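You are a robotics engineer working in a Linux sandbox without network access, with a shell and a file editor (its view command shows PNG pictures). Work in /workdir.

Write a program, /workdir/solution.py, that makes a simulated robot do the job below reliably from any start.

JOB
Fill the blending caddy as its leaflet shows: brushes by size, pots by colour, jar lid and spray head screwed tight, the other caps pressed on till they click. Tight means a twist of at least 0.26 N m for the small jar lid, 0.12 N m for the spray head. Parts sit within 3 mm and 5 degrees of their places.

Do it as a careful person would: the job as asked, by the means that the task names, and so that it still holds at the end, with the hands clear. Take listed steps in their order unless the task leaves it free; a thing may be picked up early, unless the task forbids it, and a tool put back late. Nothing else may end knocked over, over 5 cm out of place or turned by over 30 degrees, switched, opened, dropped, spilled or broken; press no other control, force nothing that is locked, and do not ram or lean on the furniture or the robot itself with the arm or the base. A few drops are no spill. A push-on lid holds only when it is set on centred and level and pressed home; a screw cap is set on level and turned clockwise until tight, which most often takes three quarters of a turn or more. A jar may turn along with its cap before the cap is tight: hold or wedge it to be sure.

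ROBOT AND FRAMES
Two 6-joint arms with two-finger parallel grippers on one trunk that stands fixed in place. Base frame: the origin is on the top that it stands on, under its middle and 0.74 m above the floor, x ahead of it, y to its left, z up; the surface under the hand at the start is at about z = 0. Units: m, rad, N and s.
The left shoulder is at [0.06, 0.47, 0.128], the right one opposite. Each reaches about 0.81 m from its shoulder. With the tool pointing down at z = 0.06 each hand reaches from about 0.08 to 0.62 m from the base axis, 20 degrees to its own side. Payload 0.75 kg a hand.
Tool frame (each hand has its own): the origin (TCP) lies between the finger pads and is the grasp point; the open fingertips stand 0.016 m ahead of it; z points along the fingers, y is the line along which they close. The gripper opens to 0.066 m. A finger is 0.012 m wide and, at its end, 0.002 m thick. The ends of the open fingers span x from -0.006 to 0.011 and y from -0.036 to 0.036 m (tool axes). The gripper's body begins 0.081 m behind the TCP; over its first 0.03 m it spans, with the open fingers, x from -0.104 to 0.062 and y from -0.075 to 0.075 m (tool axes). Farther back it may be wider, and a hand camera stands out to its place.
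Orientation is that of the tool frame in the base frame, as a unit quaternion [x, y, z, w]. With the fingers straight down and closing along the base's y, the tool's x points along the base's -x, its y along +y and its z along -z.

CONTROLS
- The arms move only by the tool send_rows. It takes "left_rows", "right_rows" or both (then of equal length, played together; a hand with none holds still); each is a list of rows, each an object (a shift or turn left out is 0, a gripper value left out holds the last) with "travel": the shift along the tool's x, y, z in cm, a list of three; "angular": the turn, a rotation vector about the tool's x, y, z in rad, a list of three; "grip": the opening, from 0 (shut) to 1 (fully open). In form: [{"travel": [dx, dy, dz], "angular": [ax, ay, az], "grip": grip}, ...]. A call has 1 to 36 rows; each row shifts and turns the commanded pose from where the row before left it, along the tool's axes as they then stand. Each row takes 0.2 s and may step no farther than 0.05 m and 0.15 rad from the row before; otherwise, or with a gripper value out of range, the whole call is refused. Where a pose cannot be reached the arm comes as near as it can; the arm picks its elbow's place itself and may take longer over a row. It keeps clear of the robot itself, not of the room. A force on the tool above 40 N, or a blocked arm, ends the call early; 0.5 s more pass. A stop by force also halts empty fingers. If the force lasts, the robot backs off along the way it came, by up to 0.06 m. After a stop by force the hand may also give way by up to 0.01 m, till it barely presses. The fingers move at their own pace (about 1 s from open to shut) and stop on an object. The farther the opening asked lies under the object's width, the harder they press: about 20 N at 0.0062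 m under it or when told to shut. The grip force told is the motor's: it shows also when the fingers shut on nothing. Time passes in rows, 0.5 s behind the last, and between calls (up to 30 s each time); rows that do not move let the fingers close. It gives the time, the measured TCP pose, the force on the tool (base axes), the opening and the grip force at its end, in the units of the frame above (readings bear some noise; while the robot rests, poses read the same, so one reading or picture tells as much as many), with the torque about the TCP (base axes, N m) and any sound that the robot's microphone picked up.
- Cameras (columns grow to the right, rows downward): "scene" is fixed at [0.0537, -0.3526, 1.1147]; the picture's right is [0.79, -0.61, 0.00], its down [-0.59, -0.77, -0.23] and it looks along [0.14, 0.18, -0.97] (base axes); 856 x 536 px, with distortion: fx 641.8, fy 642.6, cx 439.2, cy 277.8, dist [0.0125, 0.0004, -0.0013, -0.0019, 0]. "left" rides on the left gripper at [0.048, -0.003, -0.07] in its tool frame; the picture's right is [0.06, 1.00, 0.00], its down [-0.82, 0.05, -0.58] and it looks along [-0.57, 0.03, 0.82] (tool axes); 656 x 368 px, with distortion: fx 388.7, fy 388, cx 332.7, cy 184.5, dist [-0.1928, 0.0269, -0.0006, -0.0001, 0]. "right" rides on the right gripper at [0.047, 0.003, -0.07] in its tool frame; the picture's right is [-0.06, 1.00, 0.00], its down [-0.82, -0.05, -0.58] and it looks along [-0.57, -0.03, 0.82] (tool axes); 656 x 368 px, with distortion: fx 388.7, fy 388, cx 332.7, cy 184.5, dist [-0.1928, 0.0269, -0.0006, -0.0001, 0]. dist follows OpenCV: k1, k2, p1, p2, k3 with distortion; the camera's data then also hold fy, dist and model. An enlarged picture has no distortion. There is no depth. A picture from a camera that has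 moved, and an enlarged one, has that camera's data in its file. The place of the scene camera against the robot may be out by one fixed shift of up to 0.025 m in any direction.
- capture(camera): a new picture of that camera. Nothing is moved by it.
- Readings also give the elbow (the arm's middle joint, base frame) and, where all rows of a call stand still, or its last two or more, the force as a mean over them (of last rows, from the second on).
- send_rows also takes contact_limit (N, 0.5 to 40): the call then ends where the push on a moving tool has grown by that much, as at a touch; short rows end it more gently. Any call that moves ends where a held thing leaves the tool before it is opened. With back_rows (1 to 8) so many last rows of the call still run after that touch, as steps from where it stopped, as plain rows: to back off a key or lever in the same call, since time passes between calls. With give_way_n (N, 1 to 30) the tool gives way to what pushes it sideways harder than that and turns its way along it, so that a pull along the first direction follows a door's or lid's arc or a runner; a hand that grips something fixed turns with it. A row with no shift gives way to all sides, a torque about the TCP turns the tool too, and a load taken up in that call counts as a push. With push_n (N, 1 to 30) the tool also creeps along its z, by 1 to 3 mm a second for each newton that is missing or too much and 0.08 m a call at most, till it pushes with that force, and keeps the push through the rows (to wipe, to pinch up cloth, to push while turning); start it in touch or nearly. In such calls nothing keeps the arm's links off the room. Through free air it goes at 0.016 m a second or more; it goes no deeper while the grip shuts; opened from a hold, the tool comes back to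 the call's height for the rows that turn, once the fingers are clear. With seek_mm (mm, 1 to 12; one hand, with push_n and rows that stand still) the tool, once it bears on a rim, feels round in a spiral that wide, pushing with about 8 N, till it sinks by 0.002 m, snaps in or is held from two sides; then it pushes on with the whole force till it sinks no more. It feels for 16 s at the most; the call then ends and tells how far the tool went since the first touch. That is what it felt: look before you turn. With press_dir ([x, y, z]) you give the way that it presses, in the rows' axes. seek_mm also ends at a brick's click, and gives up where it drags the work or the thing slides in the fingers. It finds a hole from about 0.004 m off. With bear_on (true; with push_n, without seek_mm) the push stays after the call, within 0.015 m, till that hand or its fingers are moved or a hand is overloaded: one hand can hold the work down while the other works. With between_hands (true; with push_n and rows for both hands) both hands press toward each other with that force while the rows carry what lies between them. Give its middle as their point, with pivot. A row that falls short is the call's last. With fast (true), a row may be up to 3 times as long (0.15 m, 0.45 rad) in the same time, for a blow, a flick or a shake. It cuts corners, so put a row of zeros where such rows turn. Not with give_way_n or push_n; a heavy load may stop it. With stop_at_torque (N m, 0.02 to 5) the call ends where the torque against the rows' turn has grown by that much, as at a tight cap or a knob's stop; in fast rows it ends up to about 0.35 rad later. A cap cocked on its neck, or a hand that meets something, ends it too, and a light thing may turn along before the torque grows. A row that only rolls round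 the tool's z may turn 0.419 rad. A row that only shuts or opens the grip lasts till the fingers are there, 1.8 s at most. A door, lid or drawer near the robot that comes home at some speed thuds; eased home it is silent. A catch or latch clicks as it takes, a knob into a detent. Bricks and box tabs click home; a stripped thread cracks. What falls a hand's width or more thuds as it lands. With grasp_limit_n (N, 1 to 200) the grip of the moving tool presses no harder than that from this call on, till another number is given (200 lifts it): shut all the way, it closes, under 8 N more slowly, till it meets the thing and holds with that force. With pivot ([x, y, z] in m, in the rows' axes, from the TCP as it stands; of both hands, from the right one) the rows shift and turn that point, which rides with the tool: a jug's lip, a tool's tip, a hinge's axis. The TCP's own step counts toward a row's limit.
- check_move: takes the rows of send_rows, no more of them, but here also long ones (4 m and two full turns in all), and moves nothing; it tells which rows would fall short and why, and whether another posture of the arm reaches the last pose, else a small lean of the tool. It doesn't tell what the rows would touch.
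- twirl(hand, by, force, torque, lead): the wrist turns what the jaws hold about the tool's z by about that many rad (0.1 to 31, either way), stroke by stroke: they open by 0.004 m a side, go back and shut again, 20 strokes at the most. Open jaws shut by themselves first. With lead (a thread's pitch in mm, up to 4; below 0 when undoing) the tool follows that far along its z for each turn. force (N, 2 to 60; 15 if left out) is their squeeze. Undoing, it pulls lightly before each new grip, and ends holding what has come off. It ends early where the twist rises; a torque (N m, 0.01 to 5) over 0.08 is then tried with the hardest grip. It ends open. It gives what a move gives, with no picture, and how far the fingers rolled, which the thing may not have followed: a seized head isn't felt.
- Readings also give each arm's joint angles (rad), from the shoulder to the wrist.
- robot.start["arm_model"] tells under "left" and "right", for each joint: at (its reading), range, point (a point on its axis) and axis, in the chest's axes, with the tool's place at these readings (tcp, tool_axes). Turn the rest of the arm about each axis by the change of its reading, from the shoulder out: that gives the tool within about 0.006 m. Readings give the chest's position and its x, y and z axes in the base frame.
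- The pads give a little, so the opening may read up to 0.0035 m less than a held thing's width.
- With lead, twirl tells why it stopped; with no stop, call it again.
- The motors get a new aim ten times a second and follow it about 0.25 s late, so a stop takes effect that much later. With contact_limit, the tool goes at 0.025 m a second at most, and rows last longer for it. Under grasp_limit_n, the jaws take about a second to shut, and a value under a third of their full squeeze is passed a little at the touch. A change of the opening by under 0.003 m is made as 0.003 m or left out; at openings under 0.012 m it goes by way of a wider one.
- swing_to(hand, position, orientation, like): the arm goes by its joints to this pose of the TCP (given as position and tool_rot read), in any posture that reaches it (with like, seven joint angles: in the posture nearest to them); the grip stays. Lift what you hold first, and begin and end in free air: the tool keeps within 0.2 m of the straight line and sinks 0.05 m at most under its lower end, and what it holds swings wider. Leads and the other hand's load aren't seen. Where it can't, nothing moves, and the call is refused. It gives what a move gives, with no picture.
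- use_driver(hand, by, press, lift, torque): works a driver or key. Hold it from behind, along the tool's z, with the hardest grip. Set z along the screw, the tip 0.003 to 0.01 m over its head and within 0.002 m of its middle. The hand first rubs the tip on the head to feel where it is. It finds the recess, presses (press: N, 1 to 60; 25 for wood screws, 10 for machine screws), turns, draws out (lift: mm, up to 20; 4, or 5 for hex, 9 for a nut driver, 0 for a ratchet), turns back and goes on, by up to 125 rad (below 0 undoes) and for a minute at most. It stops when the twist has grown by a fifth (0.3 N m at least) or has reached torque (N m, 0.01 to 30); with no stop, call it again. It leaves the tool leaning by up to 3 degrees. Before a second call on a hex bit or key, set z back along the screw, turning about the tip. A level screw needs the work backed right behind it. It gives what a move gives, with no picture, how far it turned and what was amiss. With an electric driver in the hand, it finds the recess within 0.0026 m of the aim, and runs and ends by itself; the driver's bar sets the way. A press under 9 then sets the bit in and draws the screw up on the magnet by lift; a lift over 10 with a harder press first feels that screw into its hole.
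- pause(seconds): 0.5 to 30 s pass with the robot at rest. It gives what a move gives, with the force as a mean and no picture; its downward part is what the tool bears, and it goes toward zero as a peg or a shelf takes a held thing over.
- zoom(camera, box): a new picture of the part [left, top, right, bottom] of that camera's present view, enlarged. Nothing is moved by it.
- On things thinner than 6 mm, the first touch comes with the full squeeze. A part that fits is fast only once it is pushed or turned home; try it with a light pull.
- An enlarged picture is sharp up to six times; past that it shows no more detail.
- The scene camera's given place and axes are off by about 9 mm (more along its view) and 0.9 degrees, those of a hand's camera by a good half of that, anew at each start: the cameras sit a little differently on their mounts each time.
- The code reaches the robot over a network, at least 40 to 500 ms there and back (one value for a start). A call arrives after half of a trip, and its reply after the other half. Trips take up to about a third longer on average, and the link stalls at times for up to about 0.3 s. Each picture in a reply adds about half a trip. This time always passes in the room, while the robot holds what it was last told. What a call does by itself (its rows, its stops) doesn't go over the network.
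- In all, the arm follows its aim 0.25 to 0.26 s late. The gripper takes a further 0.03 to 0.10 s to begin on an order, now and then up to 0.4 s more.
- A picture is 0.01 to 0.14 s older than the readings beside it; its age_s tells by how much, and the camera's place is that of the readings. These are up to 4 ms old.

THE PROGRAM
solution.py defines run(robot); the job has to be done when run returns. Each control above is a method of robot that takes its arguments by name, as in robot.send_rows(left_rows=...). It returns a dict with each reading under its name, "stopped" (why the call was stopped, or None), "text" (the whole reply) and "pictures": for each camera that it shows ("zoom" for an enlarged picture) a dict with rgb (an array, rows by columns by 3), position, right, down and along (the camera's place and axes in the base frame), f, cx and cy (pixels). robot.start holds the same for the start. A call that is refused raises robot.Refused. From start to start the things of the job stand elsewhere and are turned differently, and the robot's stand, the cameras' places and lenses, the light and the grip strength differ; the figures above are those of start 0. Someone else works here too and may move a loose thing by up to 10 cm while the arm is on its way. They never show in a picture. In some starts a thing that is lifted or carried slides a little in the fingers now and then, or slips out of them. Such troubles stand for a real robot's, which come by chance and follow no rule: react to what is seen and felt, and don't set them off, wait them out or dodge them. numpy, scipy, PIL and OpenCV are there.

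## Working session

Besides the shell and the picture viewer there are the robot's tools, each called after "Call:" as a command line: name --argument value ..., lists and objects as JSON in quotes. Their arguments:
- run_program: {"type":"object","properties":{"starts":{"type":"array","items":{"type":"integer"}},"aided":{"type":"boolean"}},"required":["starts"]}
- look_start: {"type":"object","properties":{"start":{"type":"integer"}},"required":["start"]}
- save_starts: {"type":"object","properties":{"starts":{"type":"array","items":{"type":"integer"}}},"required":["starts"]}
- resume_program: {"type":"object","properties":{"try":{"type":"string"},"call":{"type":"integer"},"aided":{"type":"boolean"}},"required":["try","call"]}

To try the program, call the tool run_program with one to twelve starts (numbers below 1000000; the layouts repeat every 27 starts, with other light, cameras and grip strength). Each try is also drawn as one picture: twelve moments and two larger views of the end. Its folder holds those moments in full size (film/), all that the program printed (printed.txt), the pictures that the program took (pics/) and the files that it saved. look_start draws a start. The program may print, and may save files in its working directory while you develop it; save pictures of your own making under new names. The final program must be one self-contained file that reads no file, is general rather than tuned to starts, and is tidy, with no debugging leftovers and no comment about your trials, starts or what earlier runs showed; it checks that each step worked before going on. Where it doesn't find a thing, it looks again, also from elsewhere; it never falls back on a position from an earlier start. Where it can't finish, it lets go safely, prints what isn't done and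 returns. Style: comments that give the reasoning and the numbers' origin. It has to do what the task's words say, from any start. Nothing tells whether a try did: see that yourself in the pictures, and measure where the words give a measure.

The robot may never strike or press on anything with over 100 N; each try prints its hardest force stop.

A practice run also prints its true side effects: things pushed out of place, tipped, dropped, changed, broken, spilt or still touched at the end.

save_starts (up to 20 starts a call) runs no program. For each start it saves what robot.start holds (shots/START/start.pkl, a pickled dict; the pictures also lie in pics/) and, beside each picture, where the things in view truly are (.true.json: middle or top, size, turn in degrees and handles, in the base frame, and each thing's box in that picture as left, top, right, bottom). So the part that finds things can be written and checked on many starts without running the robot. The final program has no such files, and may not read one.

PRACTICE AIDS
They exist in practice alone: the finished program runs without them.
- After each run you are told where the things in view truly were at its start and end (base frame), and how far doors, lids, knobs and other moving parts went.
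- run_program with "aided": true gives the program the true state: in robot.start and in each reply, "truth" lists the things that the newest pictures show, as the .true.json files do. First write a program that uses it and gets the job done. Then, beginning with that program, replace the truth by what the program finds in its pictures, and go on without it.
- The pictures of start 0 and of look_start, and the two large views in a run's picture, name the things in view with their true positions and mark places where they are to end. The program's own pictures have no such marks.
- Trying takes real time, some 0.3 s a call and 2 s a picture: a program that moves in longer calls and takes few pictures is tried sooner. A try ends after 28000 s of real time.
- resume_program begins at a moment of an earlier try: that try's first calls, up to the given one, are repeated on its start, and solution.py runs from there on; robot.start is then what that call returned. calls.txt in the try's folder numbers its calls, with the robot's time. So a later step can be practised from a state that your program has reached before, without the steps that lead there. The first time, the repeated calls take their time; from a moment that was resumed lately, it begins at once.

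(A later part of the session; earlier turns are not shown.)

```bash
cd /workdir && cat src/30_view.py src/40_shapes.py
```

```text
# ------------------------------------------------------------------------------------------------
# Pictures, and fitting the edges of a known shape to them
# ------------------------------------------------------------------------------------------------

def stated_camera(picture):
    pose = shift(picture['position'])
    left, _, right = np.linalg.svd(np.array([picture['right'], picture['down'], picture['along']]).T)
    pose[:3, :3] = left @ right
    return pose


def finger_section(z, opening):
    """The x range and the inner and outer y of a finger, a wedge, at this z of the tool frame."""
    back = 0.016 - z
    return (-0.004 - 0.213 * back, 0.009 + 0.373 * back,
            opening / 2, opening / 2 + np.minimum(0.002 + 0.386 * back, 0.024))


class Lens:
    """What a camera shows from a pose."""

    def __init__(self, picture):
        self.size = np.array(picture['rgb'].shape[1::-1])
        self.focal = np.array([picture['f'], picture.get('fy', picture['f'])])
        self.centre = np.array([picture['cx'], picture['cy']])
        self.dist = picture.get('dist', [0] * 5)
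        self.pose = stated_camera(picture)

    @property
    def eye(self):
        return self.pose[:3, 3]

    def pixels(self, points):
        """Pixel and depth of points of the world. Far outside the picture the lens model is capped."""
        local = (points - self.eye) @ self.pose[:3, :3]
        depth = local[..., 2]
        x, y = (local[..., axis] / np.maximum(depth, 1e-4) for axis in (0, 1))
        k1, k2, p1, p2, _ = self.dist
        r2 = np.minimum(x * x + y * y, 2.2)
        gain = 1 + k1 * r2 + k2 * r2 * r2
        skew = 2 * np.clip(p1 * y + p2 * x, -0.01, 0.01)
        bent = np.stack([x * (gain + skew) + p2 * r2, y * (gain + skew) + p1 * r2], -1)
        return np.clip(self.centre + self.focal * bent, -2e4, 2e4), depth

    def on_level(self, pixels, height):
        """The points at a height that these pixels show."""
        matrix = np.array([[self.focal[0], 0, self.centre[0]], [0, self.focal[1], self.centre[1]], [0, 0, 1]])
        flat = cv2.undistortPointsIter(np.array(pixels, float).reshape(-1, 1, 2), matrix, np.array(self.dist, float),
                                       None, None, (cv2.TERM_CRITERIA_COUNT, 30, 0))[:, 0]
        rays = np.c_[flat, np.ones(len(flat))] @ self.pose[:3, :3].T
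        return self.eye + rays * ((height - self.eye[2]) / rays[:, 2:])


class View(Lens):
    """A picture of a hand camera, with the true place of the camera."""

    def __init__(self, picture, arm):
        super().__init__(picture)
        self.rgb = np.ascontiguousarray(picture['rgb'][..., :3])
        self.stated = self.pose
        self.arm, self.readings, self.opening = arm, arm.readings, arm.opening
        self.place()

    def place(self):
        """Work out the camera's true pose from the arm's present calibration."""
        arm = self.arm
        self.pose = (arm.tool_at(arm.true_angles(self.readings)) @ inverse(arm.stated_tool(self.readings))
                     @ self.stated @ arm.mount_error)
        self.tool = self.pose @ inverse(arm.mount)
        self.fingers = np.zeros(self.rgb.shape[:2], np.uint8)
        # Each finger in slices, its outer face narrower than its inner one, and the slide behind it.
        slices = [[[x, y, z + MM] for y, top in ((inner - 0.6 * MM + 0.06 * (0.016 - z), high), (outer, 0.0124 - 0.21 * z))
                   for x in (low - MM, top + MM)]
                  for z in np.linspace(0.016, -0.056, 7) for low, high, inner, outer in [finger_section(z, self.opening)]]
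        bodies = [np.vstack(pair) for pair in zip(slices, slices[1:])]
        bodies.append(grid([-0.02, 0.0285], self.opening / 2 + np.linspace(0.01, 0.06, 6), [-0.06, -0.045]))
        for side, body in itertools.product((-1, 1), bodies):
            self.paint(self.fingers, moved(self.tool, body * [1, side, 1]), 1)

    def paint(self, canvas, points, value):
        """Fill the outline of a convex body."""
        pixels, depth = self.pixels(points)
        if np.sum(depth > 0.005) > 2:
            cv2.fillConvexPoly(canvas, cv2.convexHull(np.rint(pixels[depth > 0.005]).astype(np.int32)), value)

    def lookup(self, image, pixels):
        index = np.clip(np.rint(pixels).astype(int), 0, self.size - 1)
        return image[index[..., 1], index[..., 0]]

    def shows(self, pixels):
        """Whether pixels lie in the picture and beside the fingers."""
        return np.all((pixels > 2) & (pixels < self.size - 3), -1) & (self.lookup(self.fingers, pixels) == 0)

    def nearest(self, bodies):
        """A rough depth picture of convex bodies, each given by points on it."""
        depth = np.full(self.rgb.shape[:2], 9, np.float32)
        ranges = [float(self.pixels(points.mean(0))[1]) for points in bodies]
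        for index in np.argsort(ranges)[::-1]:
            self.paint(depth, bodies[index], ranges[index])
        return cv2.erode(depth, np.ones((5, 5), np.uint8))

    def smooth(self, blur):
        """The picture with the bare table as a grey of 170, whatever the camera's gain and cast."""
        return cv2.GaussianBlur(self.rgb.astype(np.float32), (0, 0), blur) * (170 / self.arm.white).astype(np.float32)


def sample(image, pixels):
    """Values of an image between its pixels."""
    flat = pixels.reshape(-1, 2).astype(np.float32)
    flat = np.vstack([flat, np.zeros((-len(flat) % 1024, 2), np.float32)]).reshape(-1, 1024, 2)
    values = cv2.remap(image, flat, None, cv2.INTER_LINEAR, borderMode=cv2.BORDER_REPLICATE)
    return values.reshape((-1,) + image.shape[2:])[:pixels.size // 2].reshape(pixels.shape[:-1] + image.shape[2:])


class Edges:
    """Points on the edges of a shape, with the edge's direction there.

    sense is 1 where the picture has to be darker on the left of the edge, and 0 where it may be
    either. group tells the edges apart.
    """

    def __init__(self, pieces):
        self.points = np.vstack([piece[0] for piece in pieces])
        self.along = np.vstack([np.broadcast_to(piece[1], np.shape(piece[0])) for piece in pieces])
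        self.sense = np.concatenate([np.full(len(piece[0]), piece[2]) for piece in pieces])
        self.group = np.concatenate([np.full(len(piece[0]), index) for index, piece in enumerate(pieces)])

    def only(self, keep):
        self.points, self.along = self.points[keep], self.along[keep]
        self.sense, self.group = self.sense[keep], self.group[keep]
        return self

    def seen_from(self, view, pose, depths=None):
        """Pixels, the direction across the edge in the picture, and which points are in sight."""
        pixels, depth = view.pixels(moved(pose, self.points))
        ahead = unit(view.pixels(moved(pose, self.points + 1e-4 * self.along))[0] - pixels)
        visible = view.shows(pixels) & (depth > 0.02)
        if depths is not None:
            visible &= view.lookup(depths, pixels) > depth
        return pixels, np.stack([-ahead[..., 1], ahead[..., 0]], -1), visible


def contrast(before, after, sense):
    """How much of an edge lies between two colours, whatever the brightness of the picture."""
    change = (after - before) / (0.5 * (after + before).mean(-1, keepdims=True) + 20)
    return np.where(sense > 0, change.mean(-1), np.sqrt(np.mean(change ** 2, -1)))


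def score_poses(view, edges, poses, blur, depths=None):
    """For each pose, how many of the edge points lie on an edge of the picture."""
    image = view.smooth(blur)
    scores = []
    for first in range(0, len(poses), 1000):
        pixels, across, visible = edges.seen_from(view, poses[first:first + 1000], depths)
        strength = contrast(sample(image, pixels - blur * across), sample(image, pixels + blur * across),
                            edges.sense)
        scores.append(np.sum(np.tanh(strength / 0.1) * visible, 1))
    return np.concatenate(scores)


class Fit:
    """The pose of a shape that puts its edges on those of some pictures.

    spread says how far the pose may be from the one expected: turns about and shifts along the
    axes of a frame, the shape's own if none is given. reaches (pixels) go from coarse to fine.
    """

    def __init__(self, views, shape, pose, spread, reaches=(6, 3, 2, 1.5), expected=None, blockers=(), frame=None):
        self.pose = pose
        expected = pose if expected is None else expected
        carry = np.eye(4) if frame is None else inverse(expected) @ frame
        ways = untwist(carry @ twist(np.diag(spread) * 1e-3) @ inverse(carry)) * 1e3
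        prior = np.linalg.inv(ways.T @ ways + 1e-12 * np.eye(6))
        sights = [(view, view.smooth(0.7), view.nearest(blockers) if len(blockers) else None) for view in views]
        for reach in reaches:
            found = [self.search(view, image, depths, shape, reach) for view, image, depths in sights]
            slope, offsets, strengths, _ = (np.concatenate(part) for part in zip(*found))
            drift = untwist(inverse(expected) @ self.pose)
            step = np.zeros(6)
            for width in np.geomspace(reach, max(reach / 4, 0.5), 6):
                misses = offsets - (slope @ step)[:, None]
                merit = np.tanh(strengths / 0.08) / (1 + (misses / width) ** 2) ** 2
                pick = np.arange(len(merit)), merit.argmax(1)
                # Edges are found to about half a pixel. Their errors are much alike along an edge,
                # so that any number of points counts for no more than 20 a picture.
                weights = merit[pick] / 0.5 ** 2 / (1 + merit[pick].sum() / (20 * len(views)))
                self.information = slope.T @ (slope * weights[:, None])
                step = np.linalg.solve(self.information + prior, slope.T @ (weights * offsets[pick]) - prior @ drift)
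            self.pose = self.pose @ twist(step)
        # A point counts as a hit as far as it lies on a clear edge with no much clearer one beside it.
        found = [self.search(view, image, depths, shape, 5) for view, image, depths in sights]
        _, offsets, strengths, self.groups = (np.concatenate(part) for part in zip(*found))
        here = np.max(strengths * np.clip(2 - abs(offsets) / 0.8, 0, 1), 1, initial=0)
        self.hits = np.tanh(here / 0.04) * np.minimum(here / (0.6 * strengths[:, 0] + 1e-9), 1)
        self.count = self.hits.sum()
        self.share = self.count / max(len(self.hits), 1)
        self.covariance = np.linalg.inv(self.information + prior)

    def search(self, view, image, depths, shape, reach):
        """Look across each edge for the three clearest changes of colour."""
        edges = shape.edges(spot(inverse(self.pose), view.eye))
        pixels, across, visible = edges.seen_from(view, self.pose, depths)
        points, pixels, across = edges.points[visible], pixels[visible], across[visible]
        if not len(points):
            return np.zeros((0, 6)), np.zeros((0, 3)), np.zeros((0, 3)), np.zeros(0, int)
        gradient = np.stack([np.sum((view.pixels(moved(self.pose, points + 1e-5 * axis))[0] - pixels) * across, 1)
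                             for axis in np.eye(3)], 1) / 1e-5
        steps = np.arange(-reach - 1.5, reach + 1.6, 0.5)
        line = pixels[:, None] + steps[:, None] * across[:, None]
        aside = across[:, None, ::-1] * [1, -1]
        colours = sum(sample(image, line + side * aside) for side in (-1.2, 0, 1.2)) / 3
        strength = contrast(colours[:, :-2], colours[:, 2:], edges.sense[visible, None])
        before, peak, after = strength[:, :-2], strength[:, 1:-1], strength[:, 2:]
        offsets = steps[2:-2] + 0.25 * (after - before) / np.maximum(2 * peak - before - after, 1e-6)
        floor = np.maximum(0.018, 0.2 * strength.max(1, keepdims=True))
        peak = np.where((peak >= before) & (peak > after) & (peak > floor), peak, 0)
        best = np.argsort(-peak, 1)[:, :3]
        strengths = np.take_along_axis(peak, best, 1)
        return (np.c_[np.cross(points, gradient), gradient], np.take_along_axis(offsets, best, 1) * (strengths > 0),
                strengths, edges.group[visible])


def fit_around(views, shape, pose, frame, offsets, spread, blockers=()):
    """Fit a shape that may be further off than Fit can see: try it at many offsets (turns and shifts
    in a frame) and refine the likeliest. Another pose has to match clearly better than the given one."""
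    poses = frame @ twist(offsets) @ inverse(frame) @ pose
    ends = moved(poses, np.array([shape.bottom * Z, shape.top * Z, 0.02 * X]))
    scores = sum(score_poses(view, shape.edges(spot(inverse(pose), view.eye)), poses, 3,
                             view.nearest(blockers) if len(blockers) else None) for view in views)
    scores *= 1 - 0.1 * length(offsets / (abs(offsets).max(0) + 1e-9))
    best = Fit(views, shape, pose, spread, (10, 6, 4, 3, 2), blockers=blockers, frame=frame)
    bar = 1.08 * best.count + 2
    for _ in range(3):
        index = scores.argmax()
        scores[length(ends - ends[index]).max(1) < 4 * MM] = -np.inf
        fit = Fit(views, shape, poses[index], 2 * np.array(spread), (6, 4, 3, 2), blockers=blockers, frame=frame)
        if fit.count > bar:
            best, bar = fit, fit.count
    return best


class Plan:
    """A level piece of the world, to redraw pictures on as if seen from straight above."""

    def __init__(self, low, high, step):
        self.low, self.step = np.array(low, float), step
        xs, ys = (np.arange(a, b, step) for a, b in zip(low, high))
        self.shape = len(xs), len(ys)
        self.cells = grid(xs, ys).reshape(self.shape + (2,))

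    def redraw(self, view, height):
        """The picture on the plane at this height, and where it shows that plane."""
        pixels, depth = view.pixels(np.dstack([self.cells, np.full(self.shape, height)]))
        image = cv2.remap(view.smooth(0.5), pixels.astype(np.float32), None, cv2.INTER_LINEAR)
        return image, view.shows(pixels) & (depth > 0.02)


# ------------------------------------------------------------------------------------------------
# The caddy and its parts. Sizes were measured in close pictures and are given in millimetres.
# ------------------------------------------------------------------------------------------------

def ring_edge(centre, radius, sense=0, spacing=4 * MM):
    around = circle(max(14, int(2 * np.pi * radius / spacing)))
    return np.asarray(centre) + radius * around, np.cross(Z, around), sense


def straight_edge(start, end, spacing=4 * MM):
    start, end = np.asarray(start, float), np.asarray(end, float)
    count = max(2, int(length(end - start) / spacing))
    return start + (np.arange(count)[:, None] + 0.5) / count * (end - start), unit(end - start), 0


def frame_edges(half_x, half_y, z, spacing):
    corners = np.array([[-1, -1, 1], [1, -1, 1], [1, 1, 1], [-1, 1, 1]]) * [half_x, half_y, z]
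    return [straight_edge(a, b, spacing) for a, b in zip(corners, np.roll(corners, 1, 0))]


def end_patch(radius, z, facing=1):
    """Points on a round end, with the way they face. Patches are where a part's colours are read."""
< truncated lines 280-372 >
... 0.4 * MM) * facing[:, :2], heights], facing

    def hides(self, points, eye):
        """Whether the body lies between points and the eye."""
        rays = points[:, None] + np.geomspace(MM, 0.08, 24)[:, None] * unit(eye - points)[:, None]
        inside = length(rays[..., :2] / (self.section(rays[..., 2]) - 0.15 * MM)) < 1
        hidden = np.any(inside & (rays[..., 2] > self.bottom) & (rays[..., 2] < self.top), 1)
        if self.mouth and eye[2] > self.top:
            exits = points + (eye - points) * (self.top - points[:, 2:]) / (eye[2] - points[:, 2:])
            inner = length(points[:, :2]) < self.section(points[:, 2])[:, 0] - 0.7 * MM
            hidden &= ~(inner & (length(exits[:, :2]) < self.mouth))
        return hidden

    def pieces(self, eye):
        pieces = []
        for radius, z in self.rings:
            points, along, sense = ring_edge(z * Z, radius, 0, self.spacing)
            flatten = [1, self.section(z)[1] / self.section(z)[0], 1]
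            pieces.append((points * flatten, unit(along * flatten), sense))
        for (r0, z0, t0), (r1, z1, t1) in zip(self.outline, self.outline[1:]):
            # A cone's outline runs where its surface is edge-on to the eye.
            seen = eye[:2] * [1, (r0 + r1) / (t0 + t1)]
            cosine = (r0 + (r1 - r0) / (z1 - z0 + 1e-9) * (eye[2] - z0)) / (length(seen) + 1e-9)
            if z1 - z0 > 2 * MM and abs(cosine) < 0.97:
                for angle in heading(seen) + np.array([-1, 1]) * np.arccos(cosine):
                    out = np.array([np.cos(angle), np.sin(angle), 1])
                    pieces.append(straight_edge(out * [r0, t0, z0], out * [r1, t1, z1], self.spacing))
        return pieces

    def edges(self, eye):
        edges = Edges(self.pieces(eye))
        return edges.only(~self.hides(edges.points, eye))


class Brush(Turned):
    """From the tip of the handle up to the bristles, with its flat along x."""

    spins = np.array([0, np.pi])
    rests = Turned.rests[:0]    # flat on the table it is too low for the fingers

    def __init__(self, handle, neck, head, long):
        outline = [(2, 0), (3, 3), (handle, 57), (handle, 110), (neck, 152, min(neck, 0.85 * handle)),
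                   (0.96 * head, 173, 3.5), (0.96 * head, 188, 3), (head, long, 1.5)]
        # Held on the round part of the handle, between the two rails of its rack.
        grips = holds([112], [-75, -65, -55, 55, 65, 75], np.arange(0, 180, 10))
        super().__init__(outline, [(2, 0), (neck, 152), (0.96 * head, 188), (head, long)], [(grips, 2 * handle)], 3,
                         tinted=(40, 140))
        self.patches.append(self.wall_patch(190, long - 2))
        self.doubles = np.vstack([shift(np.arange(-45, 46, 3)[:, None] * MM * Z) @ about(self.top / 2 * Z, turn(1, flip))
                                  for flip in (0, np.pi)])
        # On the rack its middle is 19.5 mm up, and the bristles are 1.5 degrees down.
        self.attitudes = yaws(2) @ shift(19.5 * MM * Z) @ turn(1, 91.5 * DEG) @ turn(2, 90 * DEG) @ shift(-self.top / 2 * Z)


class Capped(Turned):
    """A vessel with its screw cap on at a height, held by the cap."""

    def __init__(self, vessel, cap, height):
        lower = [row for row in vessel.outline / MM if row[1] < height]
        upper = [row + height * Y for row in cap.outline / MM if row[1] >= 0]
        upper = upper[np.argmax([row[0] for row in upper]):]
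        rings = [ring for ring in vessel.rings / MM if ring[1] < height]
        rings += [ring + [0, height] for ring in cap.rings / MM if ring[1] >= 0]
        super().__init__(lower + [[lower[-1][0], height]] + upper, rings,
                         [(shift(height * MM * Z) @ poses, width / MM) for poses, width in cap.holds[:1]])
        self.height, self.foot = height * MM, 2 * vessel.radius
        self.patches = [(points + self.height * Z, facing) for points, facing in cap.patches] + vessel.patches


class Squeezed:
    """A thin-walled part as it looks between the fingers: narrower along its y by a factor."""

    def __init__(self, shape, factor):
        self.shape, self.scale = shape, np.array([1, factor, 1])
        self.bottom, self.top = shape.bottom, shape.top

    def edges(self, eye):
        edges = self.shape.edges(eye / self.scale)
        edges.points, edges.along = edges.points * self.scale, unit(edges.along * self.scale)
        return edges


class Caddy:
    """The caddy's frame lies under its middle: x along the rows, y from the pots to the brushes."""

    TOP, FLOOR = 25.6 * MM, 12 * MM
    HALF = np.array([145, 97, 12.8]) * MM
    # x, y and radius of each part's hole, as the leaflet assigns them
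    HOLES = {name: np.array(hole) * MM for name, hole in {
        'white pot': (-99, -65, 20), 'teal pot': (-33, -65, 20),
        'blue pot': (33, -65, 20), 'purple pot': (99, -65, 20),
        'bottle': (-90, 3, 19), 'jar': (0, 3, 25), 'cup': (90, 3, 25),
        'white brush': (-95, 75, 5.7), 'green brush': (-57, 75, 5.7), 'blue brush': (-15, 75, 5.7),
        'red brush': (34, 75, 5.7), 'black brush': (90, 75, 5.7)}.items()}
    POSTS = np.array([[-128, 75, 0], [128, 75, 0]]) * MM
    SHOULDER, PIN_TOP = 74 * MM, 89.5 * MM

    def __init__(self):
        # A dark hole looks 0.33 mm smaller in radius than it is.
        pieces = [ring_edge([x, y, self.TOP], radius - 0.33 * MM, 1, 3 * MM) for x, y, radius in self.HOLES.values()]
        self.outline = Edges(pieces + frame_edges(*self.HALF[:2], self.TOP, 10 * MM))
        self.bulk = [Solid(shift(self.HALF * Z), self.HALF)] + [
            rod(post + low * Z, post + high * Z, radius) for post in self.POSTS
            for low, high, radius in ((self.TOP, self.SHOULDER, 8 * MM), (self.SHOULDER, self.PIN_TOP, 4 * MM))]

    def edges(self, eye):
        return self.outline


class Bridge:
    """Its frame lies under its middle, and on the caddy it is turned like the caddy's."""

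    HALF = np.array([142, 17, 5]) * MM
    HOLES = np.array([(-128, 4.8), (-95, 6.2), (-57, 7.2), (-15, 8.2), (34, 9.2), (90, 10.2), (128, 4.8)]) * MM
    spins, bottom, top, radius, reach = np.zeros(1), 0, 10 * MM, 143 * MM, 143 * MM
    rests, attitudes, doubles = yaws(90), yaws(1.5), Turned.doubles
    patches = [(grid([-0.11, -0.035, 0.01, 0.06], [-0.01, 0.01], [top]), np.tile(Z, (8, 1)))]

    def __init__(self):
        self.outline = Edges([ring_edge([x, 0, self.top], radius, 0, 2 * MM) for x, radius in self.HOLES]
                             + frame_edges(self.HALF[0], 16.8 * MM, self.top, 4 * MM))
        self.bulk = [Solid(shift(self.HALF * Z), self.HALF)]
        grips = rim_holds([0, -15, 15, -30, 30])
        grips = np.vstack([shift(x * MM * X) @ grips for x in (0, -20, 20, -40, 40, -55, 55)])
        self.holds = [(np.vstack([grips, turn(2, np.pi) @ grips]), 34 * MM)]

    def edges(self, eye):
        return self.outline


class Block:
    """The wooden stand that the spray head comes in. It stays where it is."""

    HALF = np.array([24.1, 24.1, 27.5]) * MM
    bottom, top, reach = 0, 55 * MM, 40 * MM
    attitudes, doubles = yaws(6, 90), Turned.doubles
    patches = [(grid([-0.018, 0.018], [-0.018, 0.018], [top]), np.tile(Z, (4, 1)))]

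    def __init__(self):
        self.bulk = [Solid(shift(self.HALF * Z), self.HALF)]

    def edges(self, eye):
        pieces = frame_edges(*self.HALF[:2], self.top, 3 * MM) + [ring_edge(self.top * Z, 4.8 * MM, 1)]
        for side in turn(2, np.arange(4) * 90 * DEG):
            left, right = moved(side, self.HALF * [[1, -1, 0], [1, 1, 0]])
            if eye @ side[:3, 0] > self.HALF[0]:
                pieces += [straight_edge(a, b, 3 * MM) for a, b in
                           ((left, right), (left, left + self.top * Z), (right, right + self.top * Z))]
        return Edges(pieces)


class Leaflet:
    """An A3 sheet on a wedge-shaped stand. Its frame lies at the middle of its lower edge, z up the sheet."""

    WIDTH, HEIGHT, LEAN = 0.42, 0.3, 30 * DEG

    def __init__(self):
        corners = np.array([[0, 1, 1], [0, 1, 0], [0, -1, 0], [0, -1, 1]]) * [0, self.WIDTH / 2, self.HEIGHT]
        self.outline = Edges([straight_edge(a, b, 8 * MM) for a, b in zip(corners, corners[1:])])
        self.bulk = [box(np.eye(4), [-3 * MM, -self.WIDTH / 2, -0.01], [0.17, self.WIDTH / 2, self.HEIGHT])]

    def edges(self, eye):
        return self.outline


UPRIGHT = [0, -10, 10, -20, 20, -30, 30, -40, 40]
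ANY_WAY = UPRIGHT + [-50, 50, -60, 60, -70, 70, -80, 80]
ACROSS = [-90, 90, -100, 100, -110, 110, -120, 120, -130, 130]
CADDY, BRIDGE, BLOCK, LEAFLET = Caddy(), Bridge(), Block(), Leaflet()
POT = Turned([(19, 0), (19, 43.8)], [(19, 0), (19, 11.6), (19, 32.4), (19, 43.8), (17.65, 43.8)],
             [(holds([31], UPRIGHT), 38)], tinted=(16, 28))
POT.patches.append(end_patch(17 * MM, POT.top))
POT_LID = Turned([(21.45, 0), (21.45, 11.3)], [(21.45, 0), (21.4, 11.3)], [(rim_holds(UPRIGHT[:7]), 43), (rim_holds(ANY_WAY[7:11]), 43)])
JAR_LID = Turned([(23.6, 0), (23.6, 12.8)], [(23.6, 0), (23.6, 12.8)], [(rim_holds(UPRIGHT[:7]), 47.2), (rim_holds(ANY_WAY[7:11]), 47.2)])
CUP = Turned([(23.5, 0), (28, 66)], [(23.5, 0), (22.2, 3), (28, 66)], [(holds([52], UPRIGHT), 54.5)],
             mouth=26, tinted=(20, 60))
JAR = Turned([(24, 0), (24, 43), (20.4, 49.5), (20.4, 62)], [(24, 0), (22.4, 2), (24, 18.3), (24, 40.3), (20.4, 62)],
             [(holds([35], UPRIGHT), 48)], mouth=18.5, tinted=(5, 42))
BOTTLE = Turned([(18, 0), (18, 48.3), (10.1, 58), (10.1, 73.7)], [(18, 0), (16.9, 2), (18, 48.3), (10.1, 73.7), (8.9, 73.7)],
                [(holds([39], UPRIGHT), 36)], mouth=8.6, tinted=(10, 45))
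# The spray head's frame lies at the lower rim of its collar, with the dip tube below it.
SPRAY_HEAD = Turned([(1.85, -48), (1.85, 0), (13.7, 0), (13.7, 19.7), (8.6, 19.7), (8.6, 31), (7.5, 31), (7.5, 47.8)],
                    [(1.85, -48), (13.7, 0), (13.7, 19.7), (8.6, 31), (7, 47.8)],
                    [(holds([11], ANY_WAY), 27.4), (holds([11], ACROSS), 27.4), (holds([41], ANY_WAY[9:] + ACROSS[:4]), 15),
                     (holds([-36], ANY_WAY[-2:] + ACROSS), 3.7)], 1.5, tinted=(2, 45))
OVERCAP = Turned([(10.8, 0), (10.7, 32)], [(10.8, 0), (10.7, 32)],
                 [(holds([19], ANY_WAY), 21.5), (holds([16], ACROSS), 21.5)], 1.5, tinted=(4, 28))
CAPPED = {JAR_LID: Capped(JAR, JAR_LID, 53.4), SPRAY_HEAD: Capped(BOTTLE, SPRAY_HEAD, 57)}
# The spray head lies on the edges of its collar and its top, which tilts it by 13 degrees.
COMPASS = turn(2, np.arange(8) * 135 * DEG)
SPRAY_HEAD.rests = COMPASS @ shift(17.8 * MM * Z) @ turn(1, 103 * DEG)
SPRAY_HEAD.attitudes = yaws(6) @ SPRAY_HEAD.rests[0]
OVERCAP.rests = np.vstack([OVERCAP.rests, COMPASS @ shift([-16 * MM, 0, 11 * MM]) @ turn(1, 90 * DEG)])
OVERCAP.patches += [end_patch(9 * MM, 0, -1), end_patch(9 * MM, OVERCAP.top)]
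OVERCAP.doubles = about(OVERCAP.top / 2 * Z, turn(0, [0, np.pi]))
OVERCAP.attitudes = np.vstack([OVERCAP.attitudes, yaws(8, 180) @ OVERCAP.rests[1]])
# Radius of the handle, half widths at the ferrule and at the bristles, and length.
BRUSHES = {'black': Brush(8.7, 13.1, 25.8, 225), 'red': Brush(7.8, 10, 20, 219.5), 'blue': Brush(6.8, 6.6, 12.8, 213.5),
           'green': Brush(5.9, 4.9, 9.7, 211.5), 'white': Brush(5.1, 4.3, 6.4, 209)}


# The colours of each part's patches, as the logarithms of red, green and blue over those of the
# bare table. They are medians of many pictures, and vary by about 0.1 in brightness, 0.03 in hue.
BRISTLES = (-0.36, -0.68, -1.15)
COLOURS = {
    'block': [(0.04, -0.07, -0.22)], 'bridge': [(-0.71, -0.92, -1.03)], 'cup': [(-0.1, -0.2, -0.8)],
    'black brush': [(-1.48, -1.45, -1.32), BRISTLES], 'red brush': [(-0.35, -1.31, -1.23), BRISTLES],
    'blue brush': [(-1.43, -1.27, -0.51), BRISTLES], 'green brush': [(-1.23, -0.8, -0.92), BRISTLES],
    'white brush': [(-0.07, -0.06, 0.03), BRISTLES], 'jar': [(-0.14, -0.13, -0.08)], 'bottle': [(-0.62, -0.42, -0.08)],
    'jar lid': [(-1.25, -1.19, -0.99)], 'spray head': [(0.03, 0.04, 0.12)],
    'overcap': [(0.05, -0.38, -1.02), (-0.9, -1.6, -2.6), (-0.4, -0.85, -1.3)],
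    'purple pot': [(-1.05, -1.35, -0.65), (-0.62, -1.01, -0.06)], 'blue pot': [(-1.5, -1.2, -0.38), (-1.12, -0.66, 0.21)],
    'teal pot': [(-1.2, -0.5, -0.4), (-0.73, 0.07, 0.18)], 'white pot': [(-0.3, -0.32, -0.29), (0.21, 0.25, 0.32)],
    'purple lid': [(-0.61, -0.89, -0.08)], 'blue lid': [(-0.79, -0.5, 0.25)],
    'teal lid': [(-0.75, -0.01, 0.13)], 'white lid': [(0.21, 0.23, 0.31)]}


class Part:
    """A part and its seat in the caddy's frame. gates are the heights over the seat at which it
    has to pass into a hole or over a rim. Once in, it comes to rest no higher than rest."""

    def __init__(self, name, shape, place=(0, 0), height=0, gates=(), rest=3.5, vessel=None, tight=0, snaps=False):
        self.name, self.shape, self.colours = name, shape, np.array(COLOURS[name])
        self.seat = shift([place[0], place[1], height])
        self.gates, self.rest = np.array(gates) * MM, rest * MM
        self.vessel = vessel    # the name of what it still has to be screwed on
        self.tight = tight      # the twist that it still has to be given (N m)
        self.snaps = snaps      # whether it still has to click
        self.pose = None        # where it was last, unless it is in a hand
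        self.lost = True        # whether it has to be looked for
        self.seated = False

    def solids(self):
        return [] if self.pose is None else [solid.at(self.pose) for solid in self.shape.bulk]

    def join(self, vessel):
        """Once its thread has taken, a cap and its vessel are one part."""
        self.name, self.shape, self.vessel = 'closed ' + vessel.name, CAPPED[self.shape], None
        self.colours = np.vstack([self.colours, vessel.colours])
        self.seat, self.gates, self.rest = vessel.seat, vessel.gates, vessel.rest


def leaflet_parts():
    """All parts, in the order of the leaflet's steps."""
    holes, floor = CADDY.HOLES, CADDY.FLOOR
    colours = ['purple', 'blue', 'teal', 'white']
    parts = [Part('bridge', BRIDGE, CADDY.POSTS.mean(0), CADDY.SHOULDER, [15.5])]
    parts += [Part(colour + ' brush', shape, holes[colour + ' brush'], floor, [72, 13.6], 7)
              for colour, shape in BRUSHES.items()]
    parts += [Part(name, shape, holes[name], floor, [13.6]) for name, shape in (('cup', CUP), ('jar', JAR), ('bottle', BOTTLE))]
    parts += [Part('jar lid', JAR_LID, holes['jar'], 65.4 * MM, [8.6], 5.5, 'jar', 0.26),
              Part('spray head', SPRAY_HEAD, holes['bottle'], 69 * MM, [65, 17], 6.5, 'bottle', 0.12),
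              Part('overcap', OVERCAP, holes['bottle'], 90.6 * MM, [26, 11], 5.5, snaps=True)]
    parts += [Part(colour + ' pot', POT, holes[colour + ' pot'], floor, [13.6]) for colour in colours]
    parts += [Part(colour + ' lid', POT_LID, holes[colour + ' pot'], 47.3 * MM, [8.7], 5.5, snaps=True) for colour in colours]
    return {part.name: part for part in parts}
```

```bash
cd /workdir && sed -n 20,118p src/40_shapes.py
```

```text
def end_patch(radius, z, facing=1):
    """Points on a round end, with the way they face. Patches are where a part's colours are read."""
    points = np.vstack([z * Z + scale * radius * circle(6) for scale in (0.3, 0.7)])
    return points, facing * Z + 0 * points


class Solid:
    """A box, or a cylinder along its z, by the pose of its middle and its half sizes."""

    def __init__(self, pose, half, cylinder=False):
        self.pose, self.half, self.cylinder = pose, np.array(half, float), cylinder
        base = circle(12) if cylinder else grid([-1, 1], [-1, 1], [0])
        self.corners = moved(pose, np.vstack([base + Z, base - Z]) * self.half)
        self.low, self.high = self.corners.min(0), self.corners.max(0)

    def distance(self, points):
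        local = abs((points - self.pose[:3, 3]) @ self.pose[:3, :3])
        if self.cylinder:
            local = np.stack([length(local[..., :2]), local[..., 2]], -1)
        beyond = local - self.half[-local.shape[-1]:]
        return length(np.maximum(beyond, 0)) + np.minimum(beyond.max(-1), 0)

    def at(self, pose):
        return Solid(pose @ self.pose, self.half, self.cylinder)

    def balls(self):
        """Balls (x, y, z, radius) at most 16 mm apart that stand for it when it is carried."""
        xs, ys, zs = (np.linspace(-half, half, int(half / 0.008) + 2) for half in self.half)
        points = np.vstack([circle(10) * self.half + z * Z for z in zs]) if self.cylinder else grid(xs, ys, zs)
        return np.c_[moved(self.pose, points), np.full(len(points), 0.5 * MM)]


def box(pose, low, high):
    low, high = np.array(low, float), np.array(high, float)
    return Solid(pose @ shift((low + high) / 2), (high - low) / 2)


def rod(start, end, radius):
    start, end = np.array(start, float), np.array(end, float)
    return Solid(shift((start + end) / 2) @ swing(Z, end - start + 1e-9), [radius, radius, length(end - start) / 2], True)


PAD = np.array([2.5, 0, 11]) * MM    # where the fingers bear on a part, in the tool frame


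def holds(heights, leans, rolls=(0,)):
    """Tool poses that pinch a part on its z axis at a height, leaning away from that axis (deg).

    With a negative lean the camera is on the upper side of the hand.
    """
    height, lean, roll = grid(heights, leans, rolls).T
    return turn(2, roll * DEG) @ shift(height[:, None] * MM * Z) @ turn(1, np.pi - lean * DEG) @ shift(-PAD)


def rim_holds(leans):
    """The same for flat parts: the lowest corner of the fingertips stays 2.5 mm above their foot."""
    return np.vstack([holds([2.5 + 5 * np.cos(lean * DEG) + 6.5 * abs(np.sin(lean * DEG))], [lean]) for lean in leans])


def yaws(step, full=360):
    return turn(2, np.arange(0, full, step) * DEG)


class Turned:
    """A round part along its z.

    outline lists radius and height from the bottom up, and for a flattened part its half thickness
    along y. rings are the circles that show on it, or in it through a mouth of some radius. grips
    lists its kinds of holds: tool poses, and its width there. Its colour shows between the heights tinted, or else on its top.
    """

    spins = np.arange(24) * 15 * DEG    # turns about its z that change nothing
    rests = np.eye(4)[None]             # the poses in which it can be left on the table
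    attitudes = rests                   # and those in which it is looked for
    doubles = rests                     # moves after which its edges look much the same

    def __init__(self, outline, rings, grips, spacing=2, mouth=0, tinted=None):
        self.outline = np.array([(*row, row[0])[:3] for row in outline]) * MM
        self.rings, self.spacing = np.array(rings) * MM, spacing * MM
        self.holds, self.mouth = [(poses, width * MM) for poses, width in grips], mouth * MM
        self.radius, self.bottom, self.top = self.outline[:, 0].max(), self.outline[0, 1], self.outline[-1, 1]
        self.reach = np.hypot(self.radius, (self.top - self.bottom) / 2)    # from its middle
        self.patches = [self.wall_patch(*tinted) if tinted else end_patch(self.radius, self.top)]
        self.bulk = [Solid(shift((a[1] + b[1]) / 2 * Z), [radius, thickness, (b[1] - a[1]) / 2], thickness == radius)
                     for a, b in zip(self.outline, self.outline[1:]) if b[1] > a[1]
                     for radius, _, thickness in [np.maximum(a, b)]]

    def section(self, z):
        """Half width and half thickness at a height."""
        return np.stack([np.interp(z, self.outline[:, 1], self.outline[:, axis]) for axis in (0, 2)], -1)

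    def wall_patch(self, low, high):
        heights = np.linspace(low, high, 6).repeat(12) * MM
        facing = np.tile(circle(12), (6, 1))
        return np.c_[(self.section(heights) - 0.4 * MM) * facing[:, :2], heights], facing

    def hides(self, points, eye):
        """Whether the body lies between points and the eye."""
```

```bash
cd /workdir && cat src/80_hands.py
```

```text
# ------------------------------------------------------------------------------------------------
# Choosing how to hold a part and where to put it meanwhile
# ------------------------------------------------------------------------------------------------

BACK_OFF = 55 * MM          # from here the hand camera shows a part whole, between the open fingers
LIFT = 35 * MM              # how far a part is raised over what it stood on or in, before it travels
GAPS = 7 * MM, 4 * MM, 2.5 * MM    # between each open finger and the part: as a rule, and in tight places
EASY = 4                    # the merit of an access with some 5 mm of room, well within reach


class Hold:
    """How an arm holds a part: the tool's pose in the part's frame (while planning, a stack of
    them), the width between the pads, and how far the fingers open for it."""

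    def __init__(self, arm, pose, width, gap, cost=0):
        self.arm, self.pose, self.width, self.gap, self.cost = arm, pose, width, gap, cost
        self.opening = min(width + 2 * gap, FULL_OPENING)

    def at(self, pose):
        return Hold(self.arm, pose, self.width, self.gap)


class Move:
    """A hold that suits both ends of a part's way, with the merit of each and the arm's ease at the goal."""

    def __init__(self, hold, take, leave, ease):
        self.hold, self.take, self.leave, self.ease = hold, take, leave, ease


def with_stroke(merit):
    """The merit of each spin for a screw cap, which needs room to be turned from there."""
    stroke = sum(np.cumprod([np.roll(merit > 0, way * step, -1) for step in (1, 2, 3, 4)], 0).sum(0) for way in (-1, 1))
    return np.where((merit > 0) & (stroke > 1), merit + 0.4 * stroke, -9)


class Planner(Workplace):

    def seat_of(self, part):
        return self.caddy @ part.seat

    def over_seat(self, part, pose):
        return length((pose - self.seat_of(part))[:2, 3]) < 4 * MM and pose[2, 2] > 0.99

    def lift_for(self, part, pose):
        """How far straight up a part has to go from a pose: out of its seat, or out of the block."""
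        return LIFT + (part.gates[0] if self.over_seat(part, pose) else -part.shape.bottom * max(pose[2, 2], 0))

    def later(self, part):
        """Where the parts before this one will be when its turn has come."""
        earlier = itertools.takewhile(lambda other: other is not part, self.parts.values())
        return {other: self.seat_of(other) for other in earlier if not other.seated}

    def access(self, part, hold, pose):
        """How good it is to take or leave a part at a pose (under 0: impossible), for each of its
        spins, and the postures there: backed off along the fingers, at the part, and raised."""
        arm, lift = hold.arm, self.lift_for(part, pose)
        tools = pose @ turn(2, part.shape.spins) @ hold.pose[..., None, :, :]
        stations = np.stack([tools @ shift(-BACK_OFF * Z), tools @ shift(-BACK_OFF / 2 * Z), tools,
                             shift(lift / 2 * Z) @ tools, shift(lift * Z) @ tools], -3)
        angles = arm.angles_for(stations)
        angles[~(abs(np.diff(angles, axis=-2)).max((-2, -1)) < 0.45)] = np.nan
        with self.imagined(parked=self.other(arm)):
            space = Space(arm, self.obstacles(arm, part), hold.opening)
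        room = space.room(angles[..., 2, :], floor=False)
        room[room > MM] = space.room(angles[room > MM], floor=False).min(-1)
        lean = np.arccos(np.clip(-tools[..., 2, 2], -1, 1))
        off_centre = length(spot(hold.pose, PAD)[..., None, :2])
        merit = (2 + np.minimum(room / 0.012, 1) + np.minimum(room / 0.004, 1) + arm.ease(angles).min(-1)
                 - 0.5 * lean ** 2 - off_centre / 0.08 - hold.cost)
        return np.where(room > MM, merit, -9), angles[..., ::2, :]

    def takes(self, part, seating=False):
        """The holds in which a part can be taken from where it is, each with its access. Only a
        shape's first kind of hold is firm enough for seating it."""
        found = []
        for arm, (kind, (poses, width)) in itertools.product(self.arms, enumerate(part.shape.holds[:1 if seating else None])):
            for rank, gap in enumerate(GAPS):
                hold = Hold(arm, poses, width, gap, 0.6 * (kind > 0) + 0.4 * rank)
                merit, angles = self.access(part, hold, part.pose)
                usable = merit.max(1) > 0
                if usable.any():
                    hold.pose = poses[usable]
                    found.append((hold, merit[usable], angles[usable]))
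                if merit.max() > EASY:
                    break
        return found

    def best_take(self, part):
        return max([merit.max() for _, merit, _ in self.takes(part)], default=0)

    def plan(self, part, takes, goal):
        """The best move of a part to a goal in one of these holds, or None."""
        ranked = []
        for hold, take, here in takes:
            arm = hold.arm
            leave, there = self.access(part, hold, goal)
            worth = with_stroke(leave) if part.vessel and self.over_seat(part, goal) else leave
            # A hold is worth more if the camera sees the part's lower end in it, and looks down.
            arm.lens.pose = arm.mount
            rows = arm.lens.pixels(spot(inverse(hold.pose), part.shape.bottom * Z))[0][:, 1]
            sight = 1.5 * (abs(rows / arm.lens.size[1] - 0.5) < 0.45) - 0.5 * (hold.pose @ arm.mount)[:, 2, 2]
            merit = (take[:, :, None] + worth[:, None] + sight[:, None, None] - 0.3 * span(here[:, :, None, 0], arm.angles)
                     - 0.8 * span(here[:, :, None, 2], there[:, None, :, 2]))
            merit = np.where((take[:, :, None] > 0) & (worth[:, None] > 0), merit, 0)
            for which, first, second in zip(*np.unravel_index(np.argsort(-merit, None)[:3], merit.shape)):
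                if merit[which, first, second] > 0:
                    move = Move(hold.at(turn(2, part.shape.spins[first]) @ hold.pose[which]), take[which, first],
                                leave[which, second], arm.ease(there[which, second, 1]))
                    ranked.append((merit[which, first, second], move, here[which, first, 2], there[which, second, 2]))
        for _, move, start, end in sorted(ranked, key=lambda one: -one[0])[:4]:
            arm = move.hold.arm
            with self.imagined(parked=self.other(arm)), contextlib.suppress(Trouble):
                self.laden_space(part, move.hold, inverse(move.hold.pose), part.pose).route(start, end)
                return move
        return None

    def stopovers(self, part, near):
        """The poses at free places on the table, the most promising place first: within easy reach
        of the right arm, which the caddy is nearer to, and of the arm that is near."""
        with self.imagined(self.later(part)):
            solids = self.furniture() + self.things(part)
        solids += self.things(part)
        places = grid(np.arange(0.04, 0.56, 0.01), np.arange(-0.5, 0.2, 0.01), [0])
        free = np.min([solid.distance(places + 0.01 * Z) for solid in solids]
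                      + [cKDTree(self.clutter).query(places[:, :2])[0] - 0.01], 0) - part.shape.radius
        tall = np.min([solid.distance(places + 0.15 * Z) for solid in solids], 0)
        right, other = (length(places - arm.shoulder[:3, 3]) for arm in (self.right, near))
        merit = (np.minimum(free, 0.05) + 0.3 * np.minimum(tall, 0.16) - 0.2 * np.maximum(right - 0.5, 0)
                 - 0.2 * np.maximum(other - 0.52, 0) - np.maximum(0.27 - right, 0))
        merit[free < 0.012 - 0.7 * part.shape.bottom] = -9
        for _ in range(10):
            best = merit.argmax()
            if merit[best] > -9:
                merit[length(places - places[best]) < 0.04] = -9
                yield shift(places[best]) @ part.shape.rests

    def plan_relay(self, part):
        """A move to a pose from which a part can be taken to its seat when its turn has come, and that pose."""
        takes, found = self.takes(part), []
        if not takes:
            raise Trouble(f'neither hand can get at the {part.name}')
        near = max(takes, key=lambda take: take[1].max())[0].arm
        # A brush's stopover is its own socket, in which it is then turned.
        places = [self.seat_of(part) @ yaws(15, 180)[1:]] if isinstance(part.shape, Brush) else self.stopovers(part, near)
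        for count, stops in enumerate(places):
            for stop in stops:
                move = self.plan(part, takes, stop)
                if move is None:
                    continue
                with self.imagined({**self.later(part), part: stop}):
                    onward = self.plan(part, self.takes(part, True), self.seat_of(part))
                if onward is not None:
                    lacking = np.maximum([min(EASY, move.take) - move.leave, EASY - onward.take, 0.5 - onward.ease], 0).sum()
                    found.append((lacking, move, stop))
                    if not lacking:
                        return move, stop
            if found and count >= 2:
                break
        if not found:
            raise Trouble(f'there is no way to bring the {part.name} within reach')
        return min(found, key=lambda one: one[0])[1:]


# ------------------------------------------------------------------------------------------------
# Taking a part and putting it down
# ------------------------------------------------------------------------------------------------

RESTING = 3.3 * MM      # a hand that lags this far behind its command presses with some 5 N


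def pinched(grasp, hold):
    """The fingers push a part to their middle and square to them; it can only slide and swing."""
    slip = untwist(shift(-PAD) @ grasp @ hold @ shift(PAD)) * [0, 1, 0, 1, 0, 1]
    return shift(PAD) @ twist(slip) @ shift(-PAD) @ inverse(hold)


class Hands(Planner):

    def sight_part(self, view, part):
        """Measure a part afresh. It rests on something, so its height and tilt are nearly known."""
        shape = part.shape
        frame, spread = resting_freedom(shape, part.pose)
        slides = np.arange(-12, 13, 1.5) * MM
        yaws = [0] if part.pose[2, 2] > 0.99 and shape is not BRIDGE else slides[::2] / shape.reach
        fit = fit_around([view], shape, part.pose, frame, grid([0], [0], yaws, slides, slides, [0]), spread,
                         self.blockers(part))
        if merit_of(fit, [view], part) < 0.2:
            part.lost = True
            raise Trouble(f'the {part.name} is not where it was')
        return fit.pose

    def take(self, part, hold):
        """Look at a part from close by, and shut the fingers on it."""
        arm = hold.arm
        if len(part.shape.spins) > 2:
            # A round part has no front, so its y may as well be the line that the fingers close along.
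            spin = turn(2, heading(hold.pose[:3, 1]) - np.pi / 2)
            part.pose, hold = part.pose @ spin, hold.at(inverse(spin) @ hold.pose)
        self.park(self.other(arm))
        self.go(arm, arm.angles_for(part.pose @ hold.pose @ shift(-BACK_OFF * Z)), hold.opening)
        part.pose, arm.hold = self.sight_part(self.picture(arm), part), hold
        tool = part.pose @ hold.pose
        arm.follow(arm.line(tool @ shift(-0.03 * Z), tool @ shift(-9 * MM * Z)), speed=0.7)
        for back in (6, 3, 0, 0, 0):
            arm.guide(tool @ shift(-back * MM * Z))
            if not back and length((arm.tool - tool)[:3, 3]) < 1.3 * MM:
                break
        arm.grip(0)
        if not arm.holds_its_width():
            raise Trouble(f'the fingers closed to {arm.opening / MM:.0f} mm on the {part.name}')
        arm.held, arm.grasp = part, pinched(inverse(arm.tool) @ part.pose, hold.pose)
        arm.first_grasp, arm.origin, part.pose = arm.grasp, part.pose, None
        return arm

    def lift(self, arm):
        arm.follow(arm.line(shift(self.lift_for(arm.held, arm.tool @ arm.grasp) * Z) @ arm.tool), speed=0.6)

    def sight_held(self, arm, view):
        """Measure how a part sits in the fingers. It may have slid or swung, but not toward a finger."""
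        shape = arm.held.shape
        if shape is OVERCAP:
            shape = Squeezed(shape, min((arm.opening + 0.5 * MM) / arm.hold.width, 1))
        slides = np.arange(-9, 10, 1.5) * MM
        fit = fit_around([view], shape, view.tool @ arm.first_grasp, view.tool @ shift(PAD),
                         grid([0], np.arange(-24, 25, 2) * DEG, [0], slides, [0], slides),
                         [0.02, 0.04, 0.015, MM, 0.4 * MM, MM])
        arm.grasp = inverse(view.tool) @ fit.pose

    def sight_caddy(self, arm, view):
        """The caddy as seen from where the hand is, which also takes out what calibration left.
        A picture that shows little of it is good for this place only."""
        fit = Fit([view], CADDY, self.caddy, [1e-4, 1e-4, 0.004, 1.2 * MM, 1.2 * MM, 0.4 * MM], (6, 4, 3, 2),
                  blockers=self.blockers() + [solid.corners for solid in arm.cargo()], frame=shift(view.tool[:3, 3] * [1, 1, 0]))
        if fit.count > 35:
            self.move_caddy(fit.pose)
        return fit.pose if fit.count > 15 else self.caddy

    def tool_for(self, arm, goal):
        """The tool pose, nearest to the present one, at which the held part is at the goal."""
        shape, now = arm.held.shape, arm.tool @ arm.grasp
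        if len(shape.spins) > 2:
            goal = shift(goal[:3, 3] - now[:3, 3]) @ about(now[:3, 3], swing(now[:3, 2], goal[:3, 2])) @ now
        else:
            goals = goal @ turn(2, shape.spins)
            goal = goals[np.argmax(goals[:, :3, 0] @ now[:3, 0])]
        return goal @ inverse(arm.grasp)

    def carry(self, arm, goal):
        """Bring the held part over its goal."""
        merit, angles = self.access(arm.held, arm.hold.at(inverse(arm.grasp)), goal)
        if merit.max() < 0:
            merit, angles = self.access(arm.held, arm.hold, goal)
        if merit.max() < 0:
            raise Trouble(f'the {arm.held.name} cannot be put down as it is held')
        worth = np.maximum(merit, with_stroke(merit)) if arm.held.vessel else merit
        self.go(arm, angles[np.argmax(np.where(merit > 0, worth - 0.8 * span(angles[:, 2], arm.angles), -99)), 2])

    def descend(self, arm, tool, touch, passed=-np.inf):
        """Lower the held part in short steps, till it has passed a height over its goal or rests
        on something, which it may from the height touch on. It tells how high it has stayed."""
        start = min(arm.tool[2, 3] - tool[2, 3], touch + 8 * MM)
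        way = arm.line(shift(start * Z) @ tool)
        if span(way[0], way[-1]) > 6 * MM:
            arm.follow(way, speed=0.5, free=False)
        for height in np.arange(start - 2 * MM, min(start, touch) - 24 * MM, -2 * MM):
            lag = arm.guide(shift(height * Z) @ tool, touching=height < touch)
            if height + lag < passed:
                break
            if height < touch and lag > RESTING:
                arm.guide(shift((height + lag) * Z) @ tool, touching=True)
                break
        return height + lag

    def back_off(self, arm):
        """Open the fingers and draw them back, as far as there is room."""
        arm.grip(arm.hold.opening)
        arm.hold = None
        tools = arm.tool @ shift(-np.linspace(0, BACK_OFF, 12)[:, None] * Z)
        room = self.space(arm).room(arm.angles_for(tools), floor=False)
        count = np.cumprod(room > np.clip(room[0], -0.02, 0) - 3 * MM).sum()
        if count > 1:
            arm.follow(arm.line(tools[count - 1]), speed=0.7)

    def release(self, arm, pose):
        arm.held.pose, arm.held = pose, None
        self.back_off(arm)

    def put_down(self, arm, stop):
        self.carry(arm, stop)
        self.sight_held(arm, self.picture(arm))
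        self.descend(arm, self.tool_for(arm, stop), 2 * MM, -2 * MM)
        self.release(arm, stop)

    def set_aside(self, arm):
        """Put the held part on the table, or failing that, back where it came from."""
        part, hold = arm.held, arm.hold.at(inverse(arm.grasp))
        stops = itertools.chain.from_iterable(self.stopovers(part, arm))
        self.put_down(arm, next((stop for stop in stops if self.access(part, hold, stop)[0].max() > 0), arm.origin))

    def relay(self, part, move, stop):
        arm = self.take(part, move.hold)
        self.lift(arm)
        self.put_down(arm, stop)

    def fetch(self, part):
        """Take a part in a hold that it can be seated in, by way of a stopover if need be. With the
        arm nearly stretched, its aim scatters too much for the caddy's holes."""
        move = self.plan(part, self.takes(part, True), self.seat_of(part))
        if move is None or move.ease < 0.5 and len(part.shape.rests):
            try:
                relay = self.plan_relay(part)
            except Trouble:
                if move is None:
                    raise
            else:
                self.relay(part, *relay)
                move = self.plan(part, self.takes(part, True), self.seat_of(part))
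        if move is None:
            raise Trouble(f'the {part.name} cannot be brought to its place')
        return self.take(part, move.hold)
```

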